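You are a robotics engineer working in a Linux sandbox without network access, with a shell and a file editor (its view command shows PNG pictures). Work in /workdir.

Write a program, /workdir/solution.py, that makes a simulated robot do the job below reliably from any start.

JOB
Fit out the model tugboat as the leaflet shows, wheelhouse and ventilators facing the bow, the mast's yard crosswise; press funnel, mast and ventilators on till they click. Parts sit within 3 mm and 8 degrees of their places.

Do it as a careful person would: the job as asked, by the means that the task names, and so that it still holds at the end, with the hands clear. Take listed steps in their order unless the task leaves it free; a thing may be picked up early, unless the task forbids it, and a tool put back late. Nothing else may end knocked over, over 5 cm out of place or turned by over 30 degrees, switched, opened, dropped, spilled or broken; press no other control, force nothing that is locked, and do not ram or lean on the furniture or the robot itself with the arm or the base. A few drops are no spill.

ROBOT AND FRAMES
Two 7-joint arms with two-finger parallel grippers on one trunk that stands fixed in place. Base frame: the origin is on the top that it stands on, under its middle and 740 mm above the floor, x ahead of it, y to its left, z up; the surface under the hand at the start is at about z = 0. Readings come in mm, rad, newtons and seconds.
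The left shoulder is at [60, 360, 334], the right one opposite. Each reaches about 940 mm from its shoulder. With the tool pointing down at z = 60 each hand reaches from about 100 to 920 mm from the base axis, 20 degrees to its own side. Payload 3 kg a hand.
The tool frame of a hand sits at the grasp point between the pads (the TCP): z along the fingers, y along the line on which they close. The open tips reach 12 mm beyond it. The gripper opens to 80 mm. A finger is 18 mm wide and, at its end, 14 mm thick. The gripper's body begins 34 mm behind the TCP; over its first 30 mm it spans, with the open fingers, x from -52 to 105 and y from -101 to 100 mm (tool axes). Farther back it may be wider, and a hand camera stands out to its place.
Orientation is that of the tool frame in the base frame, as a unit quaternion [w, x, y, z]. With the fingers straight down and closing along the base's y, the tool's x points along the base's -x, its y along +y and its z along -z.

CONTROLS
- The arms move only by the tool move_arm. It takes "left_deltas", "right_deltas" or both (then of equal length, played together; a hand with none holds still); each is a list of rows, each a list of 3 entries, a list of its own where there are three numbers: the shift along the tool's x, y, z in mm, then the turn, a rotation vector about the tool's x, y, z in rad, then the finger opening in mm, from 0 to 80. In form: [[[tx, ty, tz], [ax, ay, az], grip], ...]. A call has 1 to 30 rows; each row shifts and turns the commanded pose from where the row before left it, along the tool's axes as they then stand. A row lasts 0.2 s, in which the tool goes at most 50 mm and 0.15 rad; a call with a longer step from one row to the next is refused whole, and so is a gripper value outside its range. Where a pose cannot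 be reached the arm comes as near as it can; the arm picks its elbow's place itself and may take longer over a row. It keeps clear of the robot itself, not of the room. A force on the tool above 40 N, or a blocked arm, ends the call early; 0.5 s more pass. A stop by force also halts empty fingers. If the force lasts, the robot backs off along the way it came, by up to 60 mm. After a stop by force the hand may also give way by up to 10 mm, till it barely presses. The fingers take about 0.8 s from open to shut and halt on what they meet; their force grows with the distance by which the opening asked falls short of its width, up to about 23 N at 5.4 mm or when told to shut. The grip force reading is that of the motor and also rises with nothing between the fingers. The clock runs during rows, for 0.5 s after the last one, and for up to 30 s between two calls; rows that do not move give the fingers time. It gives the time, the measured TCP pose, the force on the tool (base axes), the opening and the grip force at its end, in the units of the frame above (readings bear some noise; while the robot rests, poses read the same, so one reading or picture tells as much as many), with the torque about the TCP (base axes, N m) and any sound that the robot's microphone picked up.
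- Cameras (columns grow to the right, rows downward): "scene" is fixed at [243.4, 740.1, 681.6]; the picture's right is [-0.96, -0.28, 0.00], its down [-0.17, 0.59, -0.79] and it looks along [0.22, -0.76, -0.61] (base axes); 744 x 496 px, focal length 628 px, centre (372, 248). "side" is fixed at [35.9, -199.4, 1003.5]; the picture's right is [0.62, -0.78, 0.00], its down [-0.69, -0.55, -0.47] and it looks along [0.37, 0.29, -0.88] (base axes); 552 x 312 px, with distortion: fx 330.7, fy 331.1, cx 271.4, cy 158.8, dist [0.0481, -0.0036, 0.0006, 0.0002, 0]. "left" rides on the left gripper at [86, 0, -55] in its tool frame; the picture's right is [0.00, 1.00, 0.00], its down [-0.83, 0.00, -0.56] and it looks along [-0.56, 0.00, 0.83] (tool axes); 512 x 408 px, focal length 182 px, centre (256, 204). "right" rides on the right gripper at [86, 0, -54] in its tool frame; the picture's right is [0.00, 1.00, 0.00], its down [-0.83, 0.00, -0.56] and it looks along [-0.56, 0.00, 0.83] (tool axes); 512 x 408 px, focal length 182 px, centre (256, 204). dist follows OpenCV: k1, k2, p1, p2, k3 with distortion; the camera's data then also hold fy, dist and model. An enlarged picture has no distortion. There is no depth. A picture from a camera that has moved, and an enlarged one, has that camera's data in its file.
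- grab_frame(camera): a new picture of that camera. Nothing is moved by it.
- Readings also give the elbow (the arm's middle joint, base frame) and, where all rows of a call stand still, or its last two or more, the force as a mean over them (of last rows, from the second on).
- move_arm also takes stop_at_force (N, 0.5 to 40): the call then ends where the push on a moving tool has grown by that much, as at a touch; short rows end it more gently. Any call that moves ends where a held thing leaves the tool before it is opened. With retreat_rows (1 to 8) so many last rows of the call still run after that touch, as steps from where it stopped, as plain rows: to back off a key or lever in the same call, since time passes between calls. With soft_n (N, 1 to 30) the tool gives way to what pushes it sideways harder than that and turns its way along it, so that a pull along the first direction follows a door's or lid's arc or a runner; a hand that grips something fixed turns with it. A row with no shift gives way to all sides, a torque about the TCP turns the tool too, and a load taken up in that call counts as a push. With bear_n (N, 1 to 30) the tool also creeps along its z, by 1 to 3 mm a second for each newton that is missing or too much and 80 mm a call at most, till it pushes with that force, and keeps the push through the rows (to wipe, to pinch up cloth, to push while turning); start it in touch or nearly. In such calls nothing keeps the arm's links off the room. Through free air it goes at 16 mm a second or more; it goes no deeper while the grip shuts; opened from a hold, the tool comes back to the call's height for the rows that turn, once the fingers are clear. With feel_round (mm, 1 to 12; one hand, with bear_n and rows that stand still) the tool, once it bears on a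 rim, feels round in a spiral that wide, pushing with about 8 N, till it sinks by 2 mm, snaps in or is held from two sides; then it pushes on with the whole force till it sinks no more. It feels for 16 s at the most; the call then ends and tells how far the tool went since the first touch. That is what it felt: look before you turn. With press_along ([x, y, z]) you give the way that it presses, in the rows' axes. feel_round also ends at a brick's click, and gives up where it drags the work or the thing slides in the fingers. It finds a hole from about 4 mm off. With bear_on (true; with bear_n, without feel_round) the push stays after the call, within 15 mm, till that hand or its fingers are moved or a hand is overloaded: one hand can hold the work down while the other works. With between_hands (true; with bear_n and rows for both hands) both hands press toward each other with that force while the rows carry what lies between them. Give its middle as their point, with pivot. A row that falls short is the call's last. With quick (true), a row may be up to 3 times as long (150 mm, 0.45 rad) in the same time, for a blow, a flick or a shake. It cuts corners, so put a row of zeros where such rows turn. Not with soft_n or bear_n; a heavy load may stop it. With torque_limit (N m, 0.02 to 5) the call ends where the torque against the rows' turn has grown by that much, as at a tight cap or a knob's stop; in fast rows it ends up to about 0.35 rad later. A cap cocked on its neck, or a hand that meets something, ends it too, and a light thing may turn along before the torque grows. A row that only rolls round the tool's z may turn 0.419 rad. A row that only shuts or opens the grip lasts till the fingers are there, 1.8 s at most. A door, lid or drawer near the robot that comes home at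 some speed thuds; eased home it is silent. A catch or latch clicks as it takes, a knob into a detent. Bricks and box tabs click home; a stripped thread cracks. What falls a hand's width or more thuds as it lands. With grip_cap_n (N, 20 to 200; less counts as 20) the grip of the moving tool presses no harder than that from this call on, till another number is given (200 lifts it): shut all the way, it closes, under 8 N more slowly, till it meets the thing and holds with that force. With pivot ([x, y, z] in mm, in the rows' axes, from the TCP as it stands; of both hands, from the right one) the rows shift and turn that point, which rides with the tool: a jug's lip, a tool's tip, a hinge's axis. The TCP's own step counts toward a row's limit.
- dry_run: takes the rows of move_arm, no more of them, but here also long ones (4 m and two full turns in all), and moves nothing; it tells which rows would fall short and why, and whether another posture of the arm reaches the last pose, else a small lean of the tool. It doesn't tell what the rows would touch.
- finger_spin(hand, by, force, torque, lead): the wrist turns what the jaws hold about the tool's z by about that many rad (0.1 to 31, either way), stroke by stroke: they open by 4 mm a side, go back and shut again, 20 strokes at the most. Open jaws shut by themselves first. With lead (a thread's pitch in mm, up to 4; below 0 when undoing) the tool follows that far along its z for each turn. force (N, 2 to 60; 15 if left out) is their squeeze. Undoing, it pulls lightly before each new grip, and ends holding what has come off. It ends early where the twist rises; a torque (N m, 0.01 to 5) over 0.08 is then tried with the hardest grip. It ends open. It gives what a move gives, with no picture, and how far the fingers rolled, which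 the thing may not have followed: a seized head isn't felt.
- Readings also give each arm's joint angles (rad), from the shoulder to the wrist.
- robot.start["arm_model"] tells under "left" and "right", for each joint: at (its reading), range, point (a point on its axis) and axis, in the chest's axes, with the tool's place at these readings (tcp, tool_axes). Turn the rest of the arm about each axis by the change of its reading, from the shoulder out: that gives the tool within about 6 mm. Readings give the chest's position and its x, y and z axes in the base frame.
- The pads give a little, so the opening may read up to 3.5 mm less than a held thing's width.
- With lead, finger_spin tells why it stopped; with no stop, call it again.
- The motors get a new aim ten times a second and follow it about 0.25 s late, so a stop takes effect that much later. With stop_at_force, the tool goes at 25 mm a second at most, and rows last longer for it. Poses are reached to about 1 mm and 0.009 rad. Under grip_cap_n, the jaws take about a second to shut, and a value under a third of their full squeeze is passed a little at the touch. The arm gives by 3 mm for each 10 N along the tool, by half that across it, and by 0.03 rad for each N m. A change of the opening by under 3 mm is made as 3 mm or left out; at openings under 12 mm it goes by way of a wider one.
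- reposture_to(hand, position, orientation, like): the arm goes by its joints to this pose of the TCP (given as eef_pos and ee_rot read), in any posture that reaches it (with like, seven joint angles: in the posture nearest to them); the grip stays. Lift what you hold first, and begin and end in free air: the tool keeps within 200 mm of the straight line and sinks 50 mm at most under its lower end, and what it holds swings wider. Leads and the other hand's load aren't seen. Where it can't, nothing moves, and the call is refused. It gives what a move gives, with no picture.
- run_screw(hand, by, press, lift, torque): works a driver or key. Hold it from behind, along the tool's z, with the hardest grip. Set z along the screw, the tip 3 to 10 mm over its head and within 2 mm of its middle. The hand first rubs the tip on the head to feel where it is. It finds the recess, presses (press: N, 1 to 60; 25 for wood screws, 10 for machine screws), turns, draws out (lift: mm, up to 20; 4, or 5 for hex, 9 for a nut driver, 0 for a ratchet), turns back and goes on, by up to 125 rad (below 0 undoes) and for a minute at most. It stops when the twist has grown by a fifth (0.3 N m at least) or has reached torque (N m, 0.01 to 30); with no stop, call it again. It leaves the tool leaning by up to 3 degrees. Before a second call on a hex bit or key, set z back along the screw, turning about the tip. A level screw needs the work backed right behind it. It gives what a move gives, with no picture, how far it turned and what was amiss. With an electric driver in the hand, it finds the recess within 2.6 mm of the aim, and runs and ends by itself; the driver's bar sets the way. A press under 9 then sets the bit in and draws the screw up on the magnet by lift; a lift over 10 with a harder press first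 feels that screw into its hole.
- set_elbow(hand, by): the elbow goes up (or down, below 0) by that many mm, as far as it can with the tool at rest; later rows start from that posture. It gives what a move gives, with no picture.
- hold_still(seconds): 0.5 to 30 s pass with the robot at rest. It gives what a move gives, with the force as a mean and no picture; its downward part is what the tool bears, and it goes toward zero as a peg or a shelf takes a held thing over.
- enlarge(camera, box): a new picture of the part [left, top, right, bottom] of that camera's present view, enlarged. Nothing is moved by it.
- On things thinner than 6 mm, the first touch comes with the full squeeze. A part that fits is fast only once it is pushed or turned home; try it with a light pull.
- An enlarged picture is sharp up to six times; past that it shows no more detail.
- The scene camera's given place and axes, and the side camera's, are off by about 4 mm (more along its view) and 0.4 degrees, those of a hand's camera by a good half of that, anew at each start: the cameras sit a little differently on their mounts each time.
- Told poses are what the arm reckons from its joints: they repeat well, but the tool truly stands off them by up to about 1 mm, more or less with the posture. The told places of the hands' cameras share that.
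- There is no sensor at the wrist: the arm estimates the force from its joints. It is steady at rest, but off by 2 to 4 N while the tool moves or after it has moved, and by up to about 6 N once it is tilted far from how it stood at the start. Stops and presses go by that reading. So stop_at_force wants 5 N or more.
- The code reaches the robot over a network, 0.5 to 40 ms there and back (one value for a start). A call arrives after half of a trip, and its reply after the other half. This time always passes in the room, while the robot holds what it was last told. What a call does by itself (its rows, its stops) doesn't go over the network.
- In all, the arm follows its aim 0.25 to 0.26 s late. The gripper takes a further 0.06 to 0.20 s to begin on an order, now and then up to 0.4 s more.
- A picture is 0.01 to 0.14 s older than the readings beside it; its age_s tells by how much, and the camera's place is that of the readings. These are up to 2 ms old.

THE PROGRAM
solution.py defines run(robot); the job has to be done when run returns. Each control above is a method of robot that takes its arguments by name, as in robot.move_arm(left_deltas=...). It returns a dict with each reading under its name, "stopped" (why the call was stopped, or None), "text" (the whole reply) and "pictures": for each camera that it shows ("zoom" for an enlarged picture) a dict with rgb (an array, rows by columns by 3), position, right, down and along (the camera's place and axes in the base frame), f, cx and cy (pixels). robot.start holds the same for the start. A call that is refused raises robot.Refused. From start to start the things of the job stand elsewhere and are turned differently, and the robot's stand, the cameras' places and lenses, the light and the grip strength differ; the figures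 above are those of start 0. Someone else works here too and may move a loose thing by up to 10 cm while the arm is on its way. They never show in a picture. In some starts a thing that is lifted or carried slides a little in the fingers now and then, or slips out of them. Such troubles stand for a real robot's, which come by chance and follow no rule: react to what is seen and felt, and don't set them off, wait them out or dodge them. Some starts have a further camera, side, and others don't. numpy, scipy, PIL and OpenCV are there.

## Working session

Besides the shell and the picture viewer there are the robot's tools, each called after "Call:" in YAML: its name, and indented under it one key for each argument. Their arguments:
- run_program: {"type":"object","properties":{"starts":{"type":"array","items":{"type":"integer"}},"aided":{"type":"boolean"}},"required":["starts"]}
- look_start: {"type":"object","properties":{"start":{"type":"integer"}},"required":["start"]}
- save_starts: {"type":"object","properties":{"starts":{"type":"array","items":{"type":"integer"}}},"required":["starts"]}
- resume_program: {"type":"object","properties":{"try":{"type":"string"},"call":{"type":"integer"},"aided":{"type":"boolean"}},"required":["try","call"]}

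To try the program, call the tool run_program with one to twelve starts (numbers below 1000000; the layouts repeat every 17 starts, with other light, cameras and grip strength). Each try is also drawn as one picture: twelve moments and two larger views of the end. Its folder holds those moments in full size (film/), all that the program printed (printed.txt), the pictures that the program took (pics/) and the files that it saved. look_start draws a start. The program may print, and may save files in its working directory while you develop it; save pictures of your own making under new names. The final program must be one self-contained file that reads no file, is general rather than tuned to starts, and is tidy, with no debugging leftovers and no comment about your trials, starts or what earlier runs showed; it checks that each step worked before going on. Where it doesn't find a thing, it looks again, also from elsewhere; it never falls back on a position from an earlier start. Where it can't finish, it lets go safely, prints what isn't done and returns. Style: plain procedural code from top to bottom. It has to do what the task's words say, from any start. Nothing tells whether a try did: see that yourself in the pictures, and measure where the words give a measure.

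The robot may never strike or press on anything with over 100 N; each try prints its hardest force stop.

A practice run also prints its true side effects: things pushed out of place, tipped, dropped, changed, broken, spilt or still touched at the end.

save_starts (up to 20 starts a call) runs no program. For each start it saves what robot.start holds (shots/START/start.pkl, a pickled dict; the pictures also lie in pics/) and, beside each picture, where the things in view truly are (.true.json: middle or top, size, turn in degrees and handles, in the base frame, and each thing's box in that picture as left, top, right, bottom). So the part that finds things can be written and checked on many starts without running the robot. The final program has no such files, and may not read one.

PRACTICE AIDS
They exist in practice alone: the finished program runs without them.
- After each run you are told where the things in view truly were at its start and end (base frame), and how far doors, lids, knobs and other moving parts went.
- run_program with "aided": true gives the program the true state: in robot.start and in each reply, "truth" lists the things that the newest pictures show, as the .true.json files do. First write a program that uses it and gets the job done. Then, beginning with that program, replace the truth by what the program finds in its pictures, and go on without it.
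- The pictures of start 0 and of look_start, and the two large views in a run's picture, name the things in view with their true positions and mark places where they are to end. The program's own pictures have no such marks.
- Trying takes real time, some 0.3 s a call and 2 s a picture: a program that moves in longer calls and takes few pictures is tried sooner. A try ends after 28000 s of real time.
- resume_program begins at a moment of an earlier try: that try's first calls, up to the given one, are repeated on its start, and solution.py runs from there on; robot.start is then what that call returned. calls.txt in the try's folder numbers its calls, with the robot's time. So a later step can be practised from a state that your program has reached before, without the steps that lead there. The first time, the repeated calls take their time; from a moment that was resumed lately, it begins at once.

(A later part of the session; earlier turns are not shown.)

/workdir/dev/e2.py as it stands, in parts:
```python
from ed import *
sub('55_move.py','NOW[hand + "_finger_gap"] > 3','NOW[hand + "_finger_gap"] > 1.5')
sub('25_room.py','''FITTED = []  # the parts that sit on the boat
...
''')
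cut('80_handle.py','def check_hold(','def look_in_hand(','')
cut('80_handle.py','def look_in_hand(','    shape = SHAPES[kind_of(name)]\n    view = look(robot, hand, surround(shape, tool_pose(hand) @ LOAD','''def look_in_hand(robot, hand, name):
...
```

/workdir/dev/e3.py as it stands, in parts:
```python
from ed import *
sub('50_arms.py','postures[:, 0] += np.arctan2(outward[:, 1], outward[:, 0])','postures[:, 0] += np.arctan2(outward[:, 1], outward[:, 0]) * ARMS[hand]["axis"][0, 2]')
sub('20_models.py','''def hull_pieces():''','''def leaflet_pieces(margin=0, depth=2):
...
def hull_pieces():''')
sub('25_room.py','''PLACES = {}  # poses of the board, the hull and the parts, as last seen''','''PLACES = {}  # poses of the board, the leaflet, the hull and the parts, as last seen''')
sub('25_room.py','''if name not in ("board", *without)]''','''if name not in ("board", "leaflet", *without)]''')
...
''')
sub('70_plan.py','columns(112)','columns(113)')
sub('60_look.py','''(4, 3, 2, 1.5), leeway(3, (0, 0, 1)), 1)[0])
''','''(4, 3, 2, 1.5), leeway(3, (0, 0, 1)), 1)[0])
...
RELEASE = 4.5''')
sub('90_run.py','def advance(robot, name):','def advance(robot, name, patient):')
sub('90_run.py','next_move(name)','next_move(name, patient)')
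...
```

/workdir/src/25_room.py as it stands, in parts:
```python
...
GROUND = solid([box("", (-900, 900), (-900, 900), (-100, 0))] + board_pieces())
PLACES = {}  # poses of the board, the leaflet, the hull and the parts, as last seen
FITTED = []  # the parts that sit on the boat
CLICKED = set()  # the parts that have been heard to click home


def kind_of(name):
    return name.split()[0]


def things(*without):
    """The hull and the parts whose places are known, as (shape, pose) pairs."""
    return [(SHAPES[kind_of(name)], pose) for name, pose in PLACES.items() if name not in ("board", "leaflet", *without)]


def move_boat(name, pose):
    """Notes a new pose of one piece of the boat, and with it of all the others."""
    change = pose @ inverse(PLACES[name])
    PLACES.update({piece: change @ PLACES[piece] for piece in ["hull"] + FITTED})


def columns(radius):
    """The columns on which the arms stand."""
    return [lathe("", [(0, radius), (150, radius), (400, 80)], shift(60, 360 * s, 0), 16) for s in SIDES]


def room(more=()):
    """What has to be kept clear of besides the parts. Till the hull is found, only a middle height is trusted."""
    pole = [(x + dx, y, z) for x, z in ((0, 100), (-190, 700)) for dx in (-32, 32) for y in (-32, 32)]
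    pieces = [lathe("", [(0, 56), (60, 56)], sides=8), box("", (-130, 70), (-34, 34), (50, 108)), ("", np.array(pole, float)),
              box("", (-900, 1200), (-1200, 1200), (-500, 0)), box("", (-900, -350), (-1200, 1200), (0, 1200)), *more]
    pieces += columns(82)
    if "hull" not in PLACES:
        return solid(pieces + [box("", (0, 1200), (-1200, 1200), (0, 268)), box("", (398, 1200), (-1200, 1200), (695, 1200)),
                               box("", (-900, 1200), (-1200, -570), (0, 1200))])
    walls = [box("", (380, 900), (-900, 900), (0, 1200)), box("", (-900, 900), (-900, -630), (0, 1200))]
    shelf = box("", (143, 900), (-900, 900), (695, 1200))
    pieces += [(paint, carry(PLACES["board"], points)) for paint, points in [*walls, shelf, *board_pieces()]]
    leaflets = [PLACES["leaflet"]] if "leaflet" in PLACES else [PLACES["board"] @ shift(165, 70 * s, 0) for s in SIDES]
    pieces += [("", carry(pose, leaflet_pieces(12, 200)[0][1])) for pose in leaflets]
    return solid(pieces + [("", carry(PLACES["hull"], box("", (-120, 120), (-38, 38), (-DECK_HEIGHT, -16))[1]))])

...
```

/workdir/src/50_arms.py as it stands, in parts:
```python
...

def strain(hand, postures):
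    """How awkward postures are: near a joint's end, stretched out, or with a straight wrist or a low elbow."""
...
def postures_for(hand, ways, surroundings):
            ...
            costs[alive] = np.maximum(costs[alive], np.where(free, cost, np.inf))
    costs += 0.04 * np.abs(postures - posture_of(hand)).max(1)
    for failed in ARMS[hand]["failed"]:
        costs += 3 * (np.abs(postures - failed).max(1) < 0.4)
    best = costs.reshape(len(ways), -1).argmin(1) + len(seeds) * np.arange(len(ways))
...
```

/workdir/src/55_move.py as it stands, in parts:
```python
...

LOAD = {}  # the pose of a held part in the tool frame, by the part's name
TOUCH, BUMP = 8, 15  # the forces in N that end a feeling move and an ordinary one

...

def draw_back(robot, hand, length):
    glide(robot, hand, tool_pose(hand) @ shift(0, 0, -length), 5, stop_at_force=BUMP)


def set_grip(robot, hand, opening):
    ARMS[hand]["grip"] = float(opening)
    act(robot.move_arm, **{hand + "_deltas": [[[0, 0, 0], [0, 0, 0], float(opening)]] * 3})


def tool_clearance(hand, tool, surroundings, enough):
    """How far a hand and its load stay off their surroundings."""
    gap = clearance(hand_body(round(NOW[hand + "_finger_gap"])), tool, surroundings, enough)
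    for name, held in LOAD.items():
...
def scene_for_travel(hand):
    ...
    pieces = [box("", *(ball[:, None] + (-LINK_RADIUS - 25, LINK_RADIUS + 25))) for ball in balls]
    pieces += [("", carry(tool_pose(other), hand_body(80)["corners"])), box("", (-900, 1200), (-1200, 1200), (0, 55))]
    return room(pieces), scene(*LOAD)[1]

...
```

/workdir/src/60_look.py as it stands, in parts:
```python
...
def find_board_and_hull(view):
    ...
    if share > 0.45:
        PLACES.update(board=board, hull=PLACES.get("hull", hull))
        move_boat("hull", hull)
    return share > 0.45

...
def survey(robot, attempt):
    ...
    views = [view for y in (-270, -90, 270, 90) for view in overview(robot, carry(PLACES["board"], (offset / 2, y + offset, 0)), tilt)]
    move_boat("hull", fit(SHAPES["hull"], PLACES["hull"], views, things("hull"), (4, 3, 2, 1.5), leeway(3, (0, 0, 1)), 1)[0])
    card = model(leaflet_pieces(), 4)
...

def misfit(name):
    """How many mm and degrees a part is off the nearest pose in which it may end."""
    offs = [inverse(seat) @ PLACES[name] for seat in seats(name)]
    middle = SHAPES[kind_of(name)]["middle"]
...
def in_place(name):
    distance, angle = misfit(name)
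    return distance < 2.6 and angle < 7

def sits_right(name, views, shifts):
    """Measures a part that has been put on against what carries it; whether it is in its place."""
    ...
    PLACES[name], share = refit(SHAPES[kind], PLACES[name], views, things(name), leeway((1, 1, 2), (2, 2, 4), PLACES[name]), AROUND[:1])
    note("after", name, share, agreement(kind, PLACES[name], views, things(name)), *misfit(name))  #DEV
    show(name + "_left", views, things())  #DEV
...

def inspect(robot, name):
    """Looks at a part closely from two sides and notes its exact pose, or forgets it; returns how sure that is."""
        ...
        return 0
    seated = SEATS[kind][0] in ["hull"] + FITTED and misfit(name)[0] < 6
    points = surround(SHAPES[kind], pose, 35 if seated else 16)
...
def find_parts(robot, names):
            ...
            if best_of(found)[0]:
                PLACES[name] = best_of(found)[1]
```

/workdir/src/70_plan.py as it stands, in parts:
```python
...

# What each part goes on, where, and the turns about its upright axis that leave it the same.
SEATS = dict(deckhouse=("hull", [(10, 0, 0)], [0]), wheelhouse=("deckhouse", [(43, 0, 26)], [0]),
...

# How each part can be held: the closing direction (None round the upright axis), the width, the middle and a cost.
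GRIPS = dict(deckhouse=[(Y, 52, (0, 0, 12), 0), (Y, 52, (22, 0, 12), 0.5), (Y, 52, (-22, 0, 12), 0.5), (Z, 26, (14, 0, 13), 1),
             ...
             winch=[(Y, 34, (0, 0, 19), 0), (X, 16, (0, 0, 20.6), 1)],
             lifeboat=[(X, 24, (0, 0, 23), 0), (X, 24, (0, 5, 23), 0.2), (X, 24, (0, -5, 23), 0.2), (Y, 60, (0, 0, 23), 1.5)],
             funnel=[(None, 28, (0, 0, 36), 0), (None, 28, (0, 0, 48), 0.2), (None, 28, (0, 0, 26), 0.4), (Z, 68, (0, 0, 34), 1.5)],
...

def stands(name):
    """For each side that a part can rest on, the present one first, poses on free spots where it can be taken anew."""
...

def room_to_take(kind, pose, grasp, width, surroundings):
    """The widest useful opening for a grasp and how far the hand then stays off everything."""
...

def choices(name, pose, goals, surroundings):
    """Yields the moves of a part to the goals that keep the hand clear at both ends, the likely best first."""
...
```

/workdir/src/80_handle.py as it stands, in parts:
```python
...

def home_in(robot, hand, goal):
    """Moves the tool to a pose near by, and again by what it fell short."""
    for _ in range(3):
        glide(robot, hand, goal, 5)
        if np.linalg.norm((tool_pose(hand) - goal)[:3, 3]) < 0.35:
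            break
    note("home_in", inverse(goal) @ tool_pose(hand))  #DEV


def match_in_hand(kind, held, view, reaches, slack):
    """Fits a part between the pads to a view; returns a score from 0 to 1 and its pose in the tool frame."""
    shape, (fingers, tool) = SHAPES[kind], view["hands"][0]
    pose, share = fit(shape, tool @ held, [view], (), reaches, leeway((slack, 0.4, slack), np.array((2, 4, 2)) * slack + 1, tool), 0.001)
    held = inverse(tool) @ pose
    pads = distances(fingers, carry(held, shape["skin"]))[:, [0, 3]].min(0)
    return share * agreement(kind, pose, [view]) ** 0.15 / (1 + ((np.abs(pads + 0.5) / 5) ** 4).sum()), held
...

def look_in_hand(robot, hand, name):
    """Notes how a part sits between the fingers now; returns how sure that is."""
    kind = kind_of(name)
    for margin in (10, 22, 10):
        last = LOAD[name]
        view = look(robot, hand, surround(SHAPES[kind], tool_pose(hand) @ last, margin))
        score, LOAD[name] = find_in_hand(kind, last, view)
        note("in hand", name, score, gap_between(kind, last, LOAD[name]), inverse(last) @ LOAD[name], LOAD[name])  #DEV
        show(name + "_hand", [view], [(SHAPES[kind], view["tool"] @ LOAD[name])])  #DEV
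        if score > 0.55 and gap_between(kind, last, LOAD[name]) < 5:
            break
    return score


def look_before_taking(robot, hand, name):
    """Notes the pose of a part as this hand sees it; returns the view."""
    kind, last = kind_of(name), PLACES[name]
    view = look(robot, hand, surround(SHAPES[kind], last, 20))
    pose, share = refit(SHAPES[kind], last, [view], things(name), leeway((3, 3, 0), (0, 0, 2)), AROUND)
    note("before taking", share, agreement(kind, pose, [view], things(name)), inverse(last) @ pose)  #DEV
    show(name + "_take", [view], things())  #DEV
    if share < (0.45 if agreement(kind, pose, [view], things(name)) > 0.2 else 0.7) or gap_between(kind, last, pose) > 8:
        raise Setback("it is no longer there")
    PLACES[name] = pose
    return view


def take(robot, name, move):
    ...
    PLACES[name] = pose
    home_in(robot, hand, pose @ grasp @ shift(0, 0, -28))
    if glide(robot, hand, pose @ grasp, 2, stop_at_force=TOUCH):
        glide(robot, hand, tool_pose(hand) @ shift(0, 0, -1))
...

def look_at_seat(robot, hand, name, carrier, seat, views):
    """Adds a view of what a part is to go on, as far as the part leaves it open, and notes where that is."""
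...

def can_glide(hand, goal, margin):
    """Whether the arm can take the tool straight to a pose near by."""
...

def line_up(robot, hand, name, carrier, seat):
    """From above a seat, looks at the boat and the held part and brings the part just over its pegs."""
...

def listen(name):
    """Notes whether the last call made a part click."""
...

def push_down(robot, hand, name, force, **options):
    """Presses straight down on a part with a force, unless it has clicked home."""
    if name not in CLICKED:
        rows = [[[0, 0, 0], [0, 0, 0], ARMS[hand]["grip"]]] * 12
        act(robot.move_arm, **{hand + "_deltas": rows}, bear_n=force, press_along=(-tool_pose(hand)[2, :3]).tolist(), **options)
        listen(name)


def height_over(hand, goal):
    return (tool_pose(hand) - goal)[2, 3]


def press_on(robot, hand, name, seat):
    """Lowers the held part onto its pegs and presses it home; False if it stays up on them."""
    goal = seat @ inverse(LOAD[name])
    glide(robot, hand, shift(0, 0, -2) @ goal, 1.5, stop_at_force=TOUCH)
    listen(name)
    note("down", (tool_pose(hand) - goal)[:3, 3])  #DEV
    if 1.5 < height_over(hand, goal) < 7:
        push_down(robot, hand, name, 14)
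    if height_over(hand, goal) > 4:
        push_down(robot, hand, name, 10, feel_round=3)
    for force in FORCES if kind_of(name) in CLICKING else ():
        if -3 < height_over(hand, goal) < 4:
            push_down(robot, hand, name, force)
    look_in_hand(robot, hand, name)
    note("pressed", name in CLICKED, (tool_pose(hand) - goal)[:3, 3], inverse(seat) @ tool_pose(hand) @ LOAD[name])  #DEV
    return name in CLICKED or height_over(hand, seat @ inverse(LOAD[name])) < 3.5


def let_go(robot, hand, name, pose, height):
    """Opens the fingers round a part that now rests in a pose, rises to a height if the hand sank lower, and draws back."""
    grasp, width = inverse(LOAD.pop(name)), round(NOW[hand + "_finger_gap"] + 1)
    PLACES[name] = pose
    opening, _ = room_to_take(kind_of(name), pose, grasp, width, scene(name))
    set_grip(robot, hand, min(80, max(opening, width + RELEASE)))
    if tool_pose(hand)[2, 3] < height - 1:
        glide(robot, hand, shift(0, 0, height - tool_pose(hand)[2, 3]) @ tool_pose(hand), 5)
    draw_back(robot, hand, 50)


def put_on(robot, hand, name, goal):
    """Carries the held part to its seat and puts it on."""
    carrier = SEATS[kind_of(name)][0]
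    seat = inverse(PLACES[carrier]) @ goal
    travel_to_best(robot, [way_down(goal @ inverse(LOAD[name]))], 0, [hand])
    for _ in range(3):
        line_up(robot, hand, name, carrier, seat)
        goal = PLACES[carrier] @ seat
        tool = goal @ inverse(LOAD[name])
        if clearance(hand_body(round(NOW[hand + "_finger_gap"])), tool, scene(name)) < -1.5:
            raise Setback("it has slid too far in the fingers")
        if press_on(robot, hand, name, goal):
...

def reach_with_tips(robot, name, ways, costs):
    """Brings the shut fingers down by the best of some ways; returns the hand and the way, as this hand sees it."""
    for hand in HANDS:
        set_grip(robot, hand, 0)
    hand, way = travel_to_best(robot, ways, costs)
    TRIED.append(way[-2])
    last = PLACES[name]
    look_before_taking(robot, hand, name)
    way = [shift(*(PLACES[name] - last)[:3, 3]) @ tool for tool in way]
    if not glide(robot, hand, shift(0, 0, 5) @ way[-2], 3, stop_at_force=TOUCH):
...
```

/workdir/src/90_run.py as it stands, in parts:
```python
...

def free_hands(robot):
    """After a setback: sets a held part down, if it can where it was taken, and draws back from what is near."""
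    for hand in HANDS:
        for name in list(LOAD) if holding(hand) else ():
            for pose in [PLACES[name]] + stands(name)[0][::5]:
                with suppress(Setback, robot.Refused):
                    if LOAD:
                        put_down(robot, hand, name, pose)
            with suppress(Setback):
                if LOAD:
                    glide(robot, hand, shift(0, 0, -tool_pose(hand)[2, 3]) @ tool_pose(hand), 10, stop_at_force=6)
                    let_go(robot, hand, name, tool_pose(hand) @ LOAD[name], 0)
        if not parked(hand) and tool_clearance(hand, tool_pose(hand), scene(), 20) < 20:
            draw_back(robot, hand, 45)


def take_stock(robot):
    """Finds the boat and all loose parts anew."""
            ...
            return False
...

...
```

```bash
cd /workdir/dev; export OMP_NUM_THREADS=1 OPENBLAS_NUM_THREADS=1; python - <<'E'
from ed import *
# ---- room
cut('25_room.py','PLACES = {}','def columns','''PLACES = {}  # poses of the board, the leaflet, the hull and the parts, as last seen
FITTED = {}  # the parts that sit on the boat, each with its pose on what carries it
CLICKED = set()  # the parts that have been heard to click home
LOAD = {}  # the pose of a held part in the tool frame, by the part's name

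# What each part goes on, where, and the turns about its upright axis that leave it the same.
SEATS = dict(deckhouse=("hull", [(10, 0, 0)], [0]), wheelhouse=("deckhouse", [(43, 0, 26)], [0]),
             funnel=("deckhouse", [(-8, 0, 26)], range(0, 360, 30)), vent=("deckhouse", [(-49, -15, 26), (-49, 15, 26)], [0]),
             winch=("hull", [(-80, 0, 0)], [0, 180]), lifeboat=("hull", [(-122, 0, 0)], [0]), mast=("hull", [(106, 0, 0)], [0, 180]))


def kind_of(name):
    return name.split()[0]


def carrier_of(name):
    return SEATS[kind_of(name)][0]


def riders(name, pose):
    """The parts that sit on a part in that pose, as (shape, pose) pairs."""
    return [(SHAPES[kind_of(rider)], pose @ seat) for rider, seat in FITTED.items() if carrier_of(rider) == name]


def things(*without):
    """The hull and the parts whose places are known, as (shape, pose) pairs."""
    without += ("board", "leaflet", *(name for name in FITTED if carrier_of(name) in LOAD))
    return [(SHAPES[kind_of(name)], pose) for name, pose in PLACES.items() if name not in without]


def note_place(name, pose):
    """Notes a new pose of a piece, and with it of the parts that sit on it."""
    PLACES[name] = pose
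    for rider, seat in FITTED.items():
        if carrier_of(rider) == name:
            note_place(rider, pose @ seat)


def move_boat(name, pose):
    """Notes a new pose of one piece of the boat, and with it of all the others."""
    note_place("hull", pose @ inverse(FITTED.get(name, np.eye(4))))


''')
cut('70_plan.py','# What each part goes on','# How each part can be held','')
sub('55_move.py','''LOAD = {}  # the pose of a held part in the tool frame, by the part's name
''','')
sub('70_plan.py','(Y, 60, (0, 0, 23), 1.5)','(Y, 60, (0, 0, 23), 3)')
# ---- arms
sub('50_arms.py','''def strain(hand, postures):''','''def crowding(hand, tools):
    """A cost for tool poses that bring a hand near the column of the other arm."""
    corners = hand_body(80)["corners"] @ tools[:, :2, :3].transpose(0, 2, 1) + tools[:, None, :2, 3]
    return 0.05 * np.clip(175 - np.linalg.norm(corners - ARMS[HANDS[hand == "left"]]["point"][0, :2], axis=2).min(1), 0, None)


def strain(hand, postures):''')
sub('50_arms.py','''    costs += 0.04 * np.abs(postures - posture_of(hand)).max(1)
''','''    costs += 0.04 * np.abs(postures - posture_of(hand)).max(1) + np.repeat(crowding(hand, ways[:, -1]), len(seeds))
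''')
sub('50_arms.py','costs += 3 * (np.abs(postures - failed)','costs += 5 * (np.abs(postures - failed)')
sub('55_move.py','''    pieces += [("", carry(tool_pose(other), hand_body(80)["corners"])), box("", (-900, 1200), (-1200, 1200), (0, 55))]
''','''    pieces += [("", carry(tool_pose(other), hand_body(80)["corners"])), box("", (-900, 1200), (-1200, 1200), (0, 55)),
               lathe("", [(240, 100), (450, 100)], shift(*ARMS[other]["point"][0, :2], 0), 16)]
''')
cut('55_move.py','def draw_back','def set_grip','')
sub('55_move.py','''def tool_clearance(''','''def draw_back(robot, hand, length):
    """Draws the fingers straight back; if they catch, they open a little wider and go on a little higher."""
    goal = tool_pose(hand) @ shift(0, 0, -length)
    for _ in range(2):
        if not glide(robot, hand, goal, 5, stop_at_force=BUMP):
            break
        set_grip(robot, hand, min(80, ARMS[hand]["grip"] + 5))
        glide(robot, hand, shift(0, 0, 2) @ tool_pose(hand))
        goal = shift(0, 0, 2) @ goal


def tool_clearance(''')
# ---- look
sub('60_look.py','''        PLACES.update(board=board, hull=PLACES.get("hull", hull))
        move_boat("hull", hull)
''','''        PLACES["board"] = board
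        note_place("hull", hull)
''')
sub('60_look.py','move_boat("hull", fit(','note_place("hull", fit(')
cut('60_look.py','def sits_right','def inspect','''def find_carrier(name, views, shifts):
    """Notes where the views show the piece that a part goes on; False if they do not show it as it should be."""
    carrier = carrier_of(name)
    pose, share = refit(SHAPES[carrier], PLACES[carrier], views, things(name, carrier), leeway((2, 2, 0.7), (0.2, 0.2, 1)), shifts)
    note("carrier", carrier, share, inverse(PLACES[carrier]) @ pose, "lean", angle_between(pose[:3, 2], Z), pose[2, 3])  #DEV
    show(name + "_carrier", views[-1:], [(SHAPES[carrier], pose)], things(name, carrier))  #DEV
    if share < 0.45 or angle_between(pose[:3, 2], Z) > 2.5:
        return False
    move_boat(carrier, pose)
    return True


def sits_right(name, views, shifts):
    """Measures a part that has been put on against what carries it; whether it is in its place."""
    kind, carrier = kind_of(name), carrier_of(name)
    seat, others = inverse(PLACES[carrier]) @ PLACES[name], [(SHAPES[kind], PLACES[name])]
    if not find_carrier(name, [dict(view, hands=view["hands"] + others) for view in views], shifts):
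        return False
    starts = [PLACES[carrier] @ seat @ turn(Z, angle) for angle in (0, -12, 12)[:3 if kind in ("vent", "mast") else 1]]
    pose, share = max((refit(SHAPES[kind], start, views, things(name), leeway((1, 1, 2), (2, 2, 4), start), AROUND[:1])
                       for start in starts), key=lambda result: result[1])
    note_place(name, pose)
    note("after", name, share, agreement(kind, PLACES[name], views, things(name)), *misfit(name))  #DEV
    show(name + "_left", views, things())  #DEV
    return share > 0.45 and in_place(name)


''')
sub('60_look.py','seated = SEATS[kind][0] in ["hull"] + FITTED and misfit(name)[0] < 6','seated = carrier_of(name) in ("hull", *FITTED) and misfit(name)[0] < 6')
sub('60_look.py','''    PLACES[name] = pose
    return score
''','''    note_place(name, pose)
    return score
''')
sub('60_look.py','''                PLACES[name] = best_of(found)[1]''','''                note_place(name, best_of(found)[1])''')
# ---- plan
cut('70_plan.py','def room_to_take','def choices','''def best_opening(kind, pose, grasp, width, surroundings):
    """The widest useful opening for a grasp and how far the hand then stays off everything on its way in or out."""
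    surroundings = surroundings[0], np.r_[carry(pose, SHAPES[kind]["dots"]), surroundings[1]]
    options = [(width + extra, clearance(hand_body(width + extra, 70), pose @ grasp, surroundings, extra / 3)) for extra in (14, 8, 5)]
    return max(options, key=lambda option: option[1])


def room_to_take(kind, pose, grasp, width, surroundings):
    """Like best_opening, but with no room at all where the part is not between the fingers."""
    if clearance(hand_body(width + 3), pose @ grasp, (surroundings[0], carry(pose, SHAPES[kind]["dots"])), 1) < 0.6:
        return width, 0
    return best_opening(kind, pose, grasp, width, surroundings)


''')
# ---- handle
cut('80_handle.py','def home_in','def match_in_hand','''def home_in(robot, hand, goal):
    """Moves the tool to a pose near by, and again by what it fell short; False if it meets something."""
    for _ in range(3):
        if glide(robot, hand, goal, 5, stop_at_force=10):
            return False
        if np.linalg.norm((tool_pose(hand) - goal)[:3, 3]) < 0.35:
            break
    note("home_in", inverse(goal) @ tool_pose(hand))  #DEV
    return True


''')
sub('80_handle.py','''    shape, (fingers, tool) = SHAPES[kind], view["hands"][0]
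    pose, share = fit(shape, tool @ held, [view], (), reaches, leeway((slack, 0.4, slack), np.array((2, 4, 2)) * slack + 1, tool), 0.001)
''','''    shape, (fingers, tool) = SHAPES[kind], view["hands"][0]
    freedom = leeway((slack, 0.4, slack), np.array((2, 4, 2)) * slack + 1, tool)
    pose, share = fit(shape, tool @ held, [view], riders(kind, tool @ held), reaches, freedom, 0.001)
''')
cut('80_handle.py','def look_in_hand','def look_before_taking','''def look_in_hand(robot, hand, name):
    """Notes how a part sits between the fingers now; returns how sure that is and how far it has slid."""
    kind, before = kind_of(name), LOAD[name]
    for margin in (10, 22, 10):
        last = LOAD[name]
        view = look(robot, hand, surround(SHAPES[kind], tool_pose(hand) @ last, margin))
        score, LOAD[name] = find_in_hand(kind, last, view)
        note("in hand", name, score, gap_between(kind, last, LOAD[name]), inverse(last) @ LOAD[name], LOAD[name])  #DEV
        show(name + "_hand", [view], [(SHAPES[kind], view["tool"] @ LOAD[name])])  #DEV
        if score > 0.55 and gap_between(kind, last, LOAD[name]) < 5:
            break
    return score, gap_between(kind, before, LOAD[name])


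def sits_firm(robot, hand, name):
    """Whether a part is seen to sit between the fingers as it did before."""
    score, slid = look_in_hand(robot, hand, name)
    return score > 0.45 and slid < 3.5


''')
sub('80_handle.py','''    home_in(robot, hand, pose @ grasp @ shift(0, 0, -28))
    if glide(robot, hand, pose @ grasp, 2, stop_at_force=TOUCH):''','''    if not home_in(robot, hand, pose @ grasp @ shift(0, 0, -28)) or glide(robot, hand, pose @ grasp, 2, stop_at_force=TOUCH):''')
cut('80_handle.py','def look_at_seat','def can_glide','''def open_edges(hand, tool, name, seat):
    """The points on a carrier's edges near a seat that the camera sees past the held part."""
    carrier = carrier_of(name)
    shape, others = SHAPES[carrier], things(name, carrier) + [(SHAPES[kind_of(name)], tool @ LOAD[name])]
    points = shape["edge"][visible_edges(shape, PLACES[carrier], view_from(hand, tool), others)]
    away = np.linalg.norm(points - seat[:3, 3], axis=1)
    return points[(away < 75) | (away.argsort().argsort() < 100)]


def look_at_seat(robot, hand, name, seat, views):
    """Adds a view of what a part is to go on, as far as the part leaves it open, and notes where that is."""
    points = carry(PLACES[carrier_of(name)], open_edges(hand, tool_pose(hand), name, seat))
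    view = look(robot, hand, np.r_[points - 8, points + 8] if len(points) else None)
    held = view["tool"] @ LOAD[name]
    views.append(dict(view, hands=view["hands"] + [(SHAPES[kind_of(name)], held)] + riders(name, held)))
    if not find_carrier(name, views, AROUND[:1] if views[1:] else AROUND):
        FITTED.pop(carrier_of(name), None)
        raise Setback("the boat is not as it was seen")


''')
cut('80_handle.py','def line_up','def listen','''def line_up(robot, hand, name, seat):
    """From above a seat, looks at the boat and brings the held part just over its pegs; False if it slides or touches."""
    above, views = tool_pose(hand), []
    asides = [shift(*carry(turn(Z, angle), (60, 0, 10))) @ above for angle in range(0, 360, 45)]
    asides.sort(key=lambda tool: -(np.linalg.norm(open_edges(hand, tool, name, seat) - seat[:3, 3], axis=1) < 90).sum())
    for aside in islice((tool for tool in asides if can_glide(hand, tool, 12)), 1):
        glide(robot, hand, aside, 15)
        look_at_seat(robot, hand, name, seat, views)
        glide(robot, hand, above, 15)
    for rise in (18, 12):
        if not sits_firm(robot, hand, name):
            return False
        look_at_seat(robot, hand, name, seat, views)
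        if not home_in(robot, hand, shift(0, 0, rise) @ PLACES[carrier_of(name)] @ seat @ inverse(LOAD[name])):
            return False
    return True


''')
cut('80_handle.py','def push_down','def height_over','''def push_down(robot, hand, name, force, **options):
    """Presses straight down on a part with a force, unless it has clicked home, and eases off again."""
    if name not in CLICKED:
        rows, down = [[[0, 0, 0], [0, 0, 0], ARMS[hand]["grip"]]] * 12, -tool_pose(hand)[2, :3]
        stopped = act(robot.move_arm, **{hand + "_deltas": rows}, bear_n=force, press_along=down.tolist(), **options)
        listen(name)
        if not stopped:  # the arm's aim stays as far below the tool as the arm has given way
            glide(robot, hand, shift(0, 0, force * (0.23 + 0.25 * down[2] ** 2)) @ tool_pose(hand))


''')
cut('80_handle.py','def press_on','def reach_with_tips','''def press_on(robot, hand, name, seat):
    """Lowers the held part onto its pegs and presses it home; False if it stays up on them or has turned."""
    goal = seat @ inverse(LOAD[name])
    glide(robot, hand, shift(0, 0, -2) @ goal, 1.5, stop_at_force=TOUCH)
    listen(name)
    note("down", (tool_pose(hand) - goal)[:3, 3])  #DEV
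    if name not in CLICKED and not (sits_firm(robot, hand, name) and misfit(name, tool_pose(hand) @ LOAD[name])[1] < 5):
        return False
    if 1.5 < height_over(hand, goal) < 7:
        push_down(robot, hand, name, 14)
    if height_over(hand, goal) > 4:
        push_down(robot, hand, name, 10, feel_round=3)
    for force in FORCES if kind_of(name) in CLICKING else ():
        if -3 < height_over(hand, goal) < 4:
            push_down(robot, hand, name, force)
    look_in_hand(robot, hand, name)
    note("pressed", name in CLICKED, (tool_pose(hand) - goal)[:3, 3], inverse(seat) @ tool_pose(hand) @ LOAD[name])  #DEV
    return name in CLICKED or height_over(hand, seat @ inverse(LOAD[name])) < 3.5


def held_width(hand):
    return round(NOW[hand + "_finger_gap"] + 1)


def let_go(robot, hand, name, pose, height):
    """Opens the fingers round a part that now rests in a pose, rises to a height if the hand sank lower, and draws back."""
    LOAD.pop(name)
    note_place(name, pose)
    raised = shift(0, 0, max(1, height - tool_pose(hand)[2, 3])) @ tool_pose(hand)
    set_grip(robot, hand, min(80, best_opening(kind_of(name), pose, inverse(pose) @ raised, held_width(hand), scene(name))[0]))
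    glide(robot, hand, raised, 5)
    draw_back(robot, hand, 50)


def carry_over(robot, hand, name, goals, slack):
    """Takes the held part over the first of the goals that leaves room for the hand, give or take slack; returns that goal."""
    surroundings = scene(name)
    usable = [goal for goal in goals if room_to_put(shift(0, 0, slack) @ goal @ inverse(LOAD[name]), held_width(hand), surroundings) > 0]
    if not usable:
        raise Setback("it has slid too far in the fingers")
    ways = [way_down(goal @ inverse(LOAD[name])) for goal in usable[:40]]
    way = travel_to_best(robot, ways, 3.0 * (np.arange(len(ways)) > 0) + [view_cost(way[0]) for way in ways], [hand])[1]
    return way[0] @ LOAD[name]


def put_on(robot, hand, name, goal):
    """Carries the held part to its seat and puts it on."""
    carrier = carrier_of(name)
    seat = inverse(PLACES[carrier]) @ goal
    for _ in range(4):
        goal = carry_over(robot, hand, name, [PLACES[carrier] @ seat] + seats(name), 1.2)
        seat = inverse(PLACES[carrier]) @ goal
        if line_up(robot, hand, name, seat) and press_on(robot, hand, name, PLACES[carrier] @ seat):
            goal = PLACES[carrier] @ seat
            return let_go(robot, hand, name, goal, (goal @ inverse(LOAD[name]))[2, 3])
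        glide(robot, hand, shift(0, 0, 35) @ tool_pose(hand), 3, stop_at_force=BUMP)
        look_in_hand(robot, hand, name)
    raise Setback("it does not go on")


def put_down(robot, hand, name, poses, slack=4):
    """Carries the held part to one of the poses in which it can rest and sets it down, from slack above at the most."""
    for _ in range(3):
        pose = carry_over(robot, hand, name, poses, slack)
        if look_in_hand(robot, hand, name)[1] < 3.5:
            break
    goal = pose @ inverse(LOAD[name])
    if not glide(robot, hand, shift(0, 0, 10) @ goal, 8, stop_at_force=TOUCH):
        glide(robot, hand, shift(0, 0, -1.5) @ goal, 1.5, stop_at_force=6)
    let_go(robot, hand, name, pose, goal[2, 3] + slack)


''')
sub('80_handle.py','''    for hand in HANDS:
        set_grip(robot, hand, 0)
    hand, way''','''    for hand in HANDS:
        opening = ARMS[hand]["grip"]
        set_grip(robot, hand, 0)
        if holding(hand):
            set_grip(robot, hand, max(opening, 30))
            raise Setback("the fingers are not clear")
    hand, way''')
sub('60_look.py','''def misfit(name):
    """How many mm and degrees a part is off the nearest pose in which it may end."""
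    offs = [inverse(seat) @ PLACES[name] for seat in seats(name)]''','''def misfit(name, pose):
    """How many mm and degrees a part in a pose is off the nearest one in which it may end."""
    offs = [inverse(seat) @ pose for seat in seats(name)]''')
sub('60_look.py','distance, angle = misfit(name)','distance, angle = misfit(name, PLACES[name])')
sub('60_look.py','*misfit(name))','*misfit(name, pose))')
sub('60_look.py','and misfit(name)[0] < 6','and misfit(name, pose)[0] < 6')
cut('90_run.py','def free_hands','def take_stock','''def free_hands(robot):
    """After a setback: sets a held part down, if it can where it was taken, and draws back from what is near."""
    for hand in HANDS:
        for name in list(LOAD) if holding(hand) else ():
            for slack in (4, 12, 30):
                with suppress(Setback, robot.Refused):
                    if LOAD:
                        put_down(robot, hand, name, [PLACES[name]] + stands(name, False)[0], slack)
            with suppress(Setback):
                if LOAD:
                    glide(robot, hand, shift(0, 0, -tool_pose(hand)[2, 3]) @ tool_pose(hand), 10, stop_at_force=6)
                    let_go(robot, hand, name, tool_pose(hand) @ LOAD[name], 0)
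        if not parked(hand) and tool_clearance(hand, tool_pose(hand), scene(), 20) < 20:
            draw_back(robot, hand, 45)


''')
sub('90_run.py','stands(name, False)','stands(name)')
sub('90_run.py','return put_down(robot, move["hand"], other, move["goal"])','return put_down(robot, move["hand"], other, [move["goal"]])')
sub('90_run.py','put_down(robot, move["hand"], name, move["goal"])','put_down(robot, move["hand"], name, [move["goal"]])')
cut('90_run.py','def fit_part','def run','''def fit_part(robot, name):
    """Works at a part till it sits in its place, looking anew before each step; True if it does."""
    setbacks, carrier = 0, carrier_of(name)
    TRIED.clear()
    FITTED.pop(name, None)
    for attempt in range(12):
        try:
            if "hull" not in PLACES or setbacks == 3:
                setbacks = 0
                take_stock(robot)
            if carrier not in ("hull", *FITTED) and not fit_part(robot, carrier):
                break
            if name in PLACES:
                inspect(robot, name)
            find_parts(robot, [name])
            if name not in PLACES or advance(robot, name, attempt):
                break
        except (Setback, robot.Refused) as setback:
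            print(f"{name}: {setback}")
            note("SETBACK", name, setback)  #DEV
            setbacks += 1
            free_hands(robot)
    if name in PLACES and carrier in PLACES and (name in CLICKED or in_place(name)):
        FITTED[name] = inverse(PLACES[carrier]) @ PLACES[name]
    return name in FITTED


''')
E
cat ../src/90_run.py | sed -n '55,120p'
```

```text
            return False
    if kind_of(name) in CLICKING and name not in CLICKED:
        press_from_above(robot, name)
    return name in CLICKED or kind_of(name) not in CLICKING


def fit_part(robot, name):
    """Works at a part till it sits in its place, looking anew before each step; True if it does."""
    setbacks, carrier = 0, carrier_of(name)
    TRIED.clear()
    FITTED.pop(name, None)
    for attempt in range(12):
        try:
            if "hull" not in PLACES or setbacks == 3:
                setbacks = 0
                take_stock(robot)
            if carrier not in ("hull", *FITTED) and not fit_part(robot, carrier):
                break
            if name in PLACES:
                inspect(robot, name)
            find_parts(robot, [name])
            if name not in PLACES or advance(robot, name, attempt):
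                break
        except (Setback, robot.Refused) as setback:
            print(f"{name}: {setback}")
            note("SETBACK", name, setback)  #DEV
            setbacks += 1
            free_hands(robot)
    if name in PLACES and carrier in PLACES and (name in CLICKED or in_place(name)):
        FITTED[name] = inverse(PLACES[carrier]) @ PLACES[name]
    return name in FITTED


def run(robot):
    try: main(robot)  #DEV
    except Exception as e:  #DEV
        import traceback; note(traceback.format_exc()); print("CRASH", repr(e)[:80])  #DEV
def main(robot):  #DEV
    NOW.update(robot.start)
    for hand in HANDS:
        ARMS[hand] = dict(learn_joints(hand), **learn_camera(hand), grip=80)
    for name in PARTS:
        if SEATS[kind_of(name)][0] in ["hull"] + FITTED:
            fit_part(robot, name)
    for name in ("wheelhouse", "winch", "lifeboat"):  # these only sit on their pegs, so see that they still do
        if name in FITTED:
            FITTED.remove(name)
            fit_part(robot, name)
    for hand in HANDS:
        park(robot, hand)
    undone = [f"{name} is not in its place" for name in PARTS if name not in FITTED or not in_place(name)]
    undone += [f"{name} was not heard to click" for name in FITTED if kind_of(name) in CLICKING and name not in CLICKED]
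    print("Not done: " + "; ".join(undone) if undone else "The tugboat is fitted out.")
```

```bash
cd /workdir; ls; wc -l src/*; cat src/90_run.py
```

```text
__pycache__
build.sh
dev
pics
runs
shots
solution.py
src
start0
   69 src/00_head.py
   28 src/05_dev.py
   76 src/10_solid.py
  117 src/20_models.py
   89 src/25_room.py
  120 src/30_fit.py
  261 src/40_find.py
  122 src/50_arms.py
  155 src/55_move.py
  232 src/60_look.py
  208 src/70_plan.py
  291 src/80_handle.py
  107 src/90_run.py
 1875 total
# ---------------------------------------------------------------- the job

def free_hands(robot):
    """After a setback: sets a held part down, if it can where it was taken, and draws back from what is near."""
    for hand in HANDS:
        for name in list(LOAD) if holding(hand) else ():
            for slack in (4, 12, 30):
                with suppress(Setback, robot.Refused):
                    if LOAD:
                        put_down(robot, hand, name, [PLACES[name]] + stands(name)[0], slack)
            with suppress(Setback):
                if LOAD:
                    glide(robot, hand, shift(0, 0, -tool_pose(hand)[2, 3]) @ tool_pose(hand), 10, stop_at_force=6)
                    let_go(robot, hand, name, tool_pose(hand) @ LOAD[name], 0)
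        if not parked(hand) and tool_clearance(hand, tool_pose(hand), scene(), 20) < 20:
            draw_back(robot, hand, 45)


def take_stock(robot):
    """Finds the boat and all loose parts anew."""
    loose = [name for name in PARTS if name not in FITTED]
    get_bearings(robot)
    for name in loose:
        PLACES.pop(name, None)
    find_parts(robot, loose)


def make_room(robot, name):
    """For a part that cannot be taken where it lies: moves a loose neighbour away, or else pushes the part itself."""
    near = cKDTree(carry(PLACES[name], SHAPES[kind_of(name)]["dots"]))
    for other in [other for other in PARTS if other in PLACES and other not in (name, *FITTED)]:
        if near.query(carry(PLACES[other], SHAPES[kind_of(other)]["dots"]))[0].min() < 35 and inspect(robot, other):
            move = plan(other, PLACES[other], stands(other)[0], 3)
            if move:
                take(robot, other, move)
                return put_down(robot, move["hand"], other, [move["goal"]])
    push_aside(robot, name)


def advance(robot, name, attempt):
    """Does the next step with a part whose pose is known; True if it is in its place after that."""
    if not in_place(name):
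        move = next_move(name, attempt)
        note("move", name, move and {k: fmt(v) for k, v in move.items() if k != "posture"})  #DEV
        if not move:
            make_room(robot, name)
            return False
        take(robot, name, move)
        if not move["final"]:
            put_down(robot, move["hand"], name, [move["goal"]])
            return False
        put_on(robot, move["hand"], name, move["goal"])
        view = look(robot, move["hand"], surround(SHAPES[kind_of(name)], PLACES[name], 35))
        if not sits_right(name, [view], AROUND[:1]) and name not in CLICKED:
            return False
    if kind_of(name) in CLICKING and name not in CLICKED:
        press_from_above(robot, name)
    return name in CLICKED or kind_of(name) not in CLICKING


def fit_part(robot, name):
    """Works at a part till it sits in its place, looking anew before each step; True if it does."""
    setbacks, carrier = 0, carrier_of(name)
    TRIED.clear()
    FITTED.pop(name, None)
    for attempt in range(12):
        try:
            if "hull" not in PLACES or setbacks == 3:
                setbacks = 0
                take_stock(robot)
            if carrier not in ("hull", *FITTED) and not fit_part(robot, carrier):
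                break
            if name in PLACES:
                inspect(robot, name)
            find_parts(robot, [name])
            if name not in PLACES or advance(robot, name, attempt):
                break
        except (Setback, robot.Refused) as setback:
            print(f"{name}: {setback}")
            note("SETBACK", name, setback)  #DEV
            setbacks += 1
            free_hands(robot)
    if name in PLACES and carrier in PLACES and (name in CLICKED or in_place(name)):
        FITTED[name] = inverse(PLACES[carrier]) @ PLACES[name]
    return name in FITTED


def run(robot):
    try: main(robot)  #DEV
    except Exception as e:  #DEV
        import traceback; note(traceback.format_exc()); print("CRASH", repr(e)[:80])  #DEV
def main(robot):  #DEV
    NOW.update(robot.start)
    for hand in HANDS:
        ARMS[hand] = dict(learn_joints(hand), **learn_camera(hand), grip=80)
    for name in PARTS:
        if SEATS[kind_of(name)][0] in ["hull"] + FITTED:
            fit_part(robot, name)
    for name in ("wheelhouse", "winch", "lifeboat"):  # these only sit on their pegs, so see that they still do
        if name in FITTED:
            FITTED.remove(name)
            fit_part(robot, name)
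    for hand in HANDS:
        park(robot, hand)
    undone = [f"{name} is not in its place" for name in PARTS if name not in FITTED or not in_place(name)]
    undone += [f"{name} was not heard to click" for name in FITTED if kind_of(name) in CLICKING and name not in CLICKED]
    print("Not done: " + "; ".join(undone) if undone else "The tugboat is fitted out.")
```

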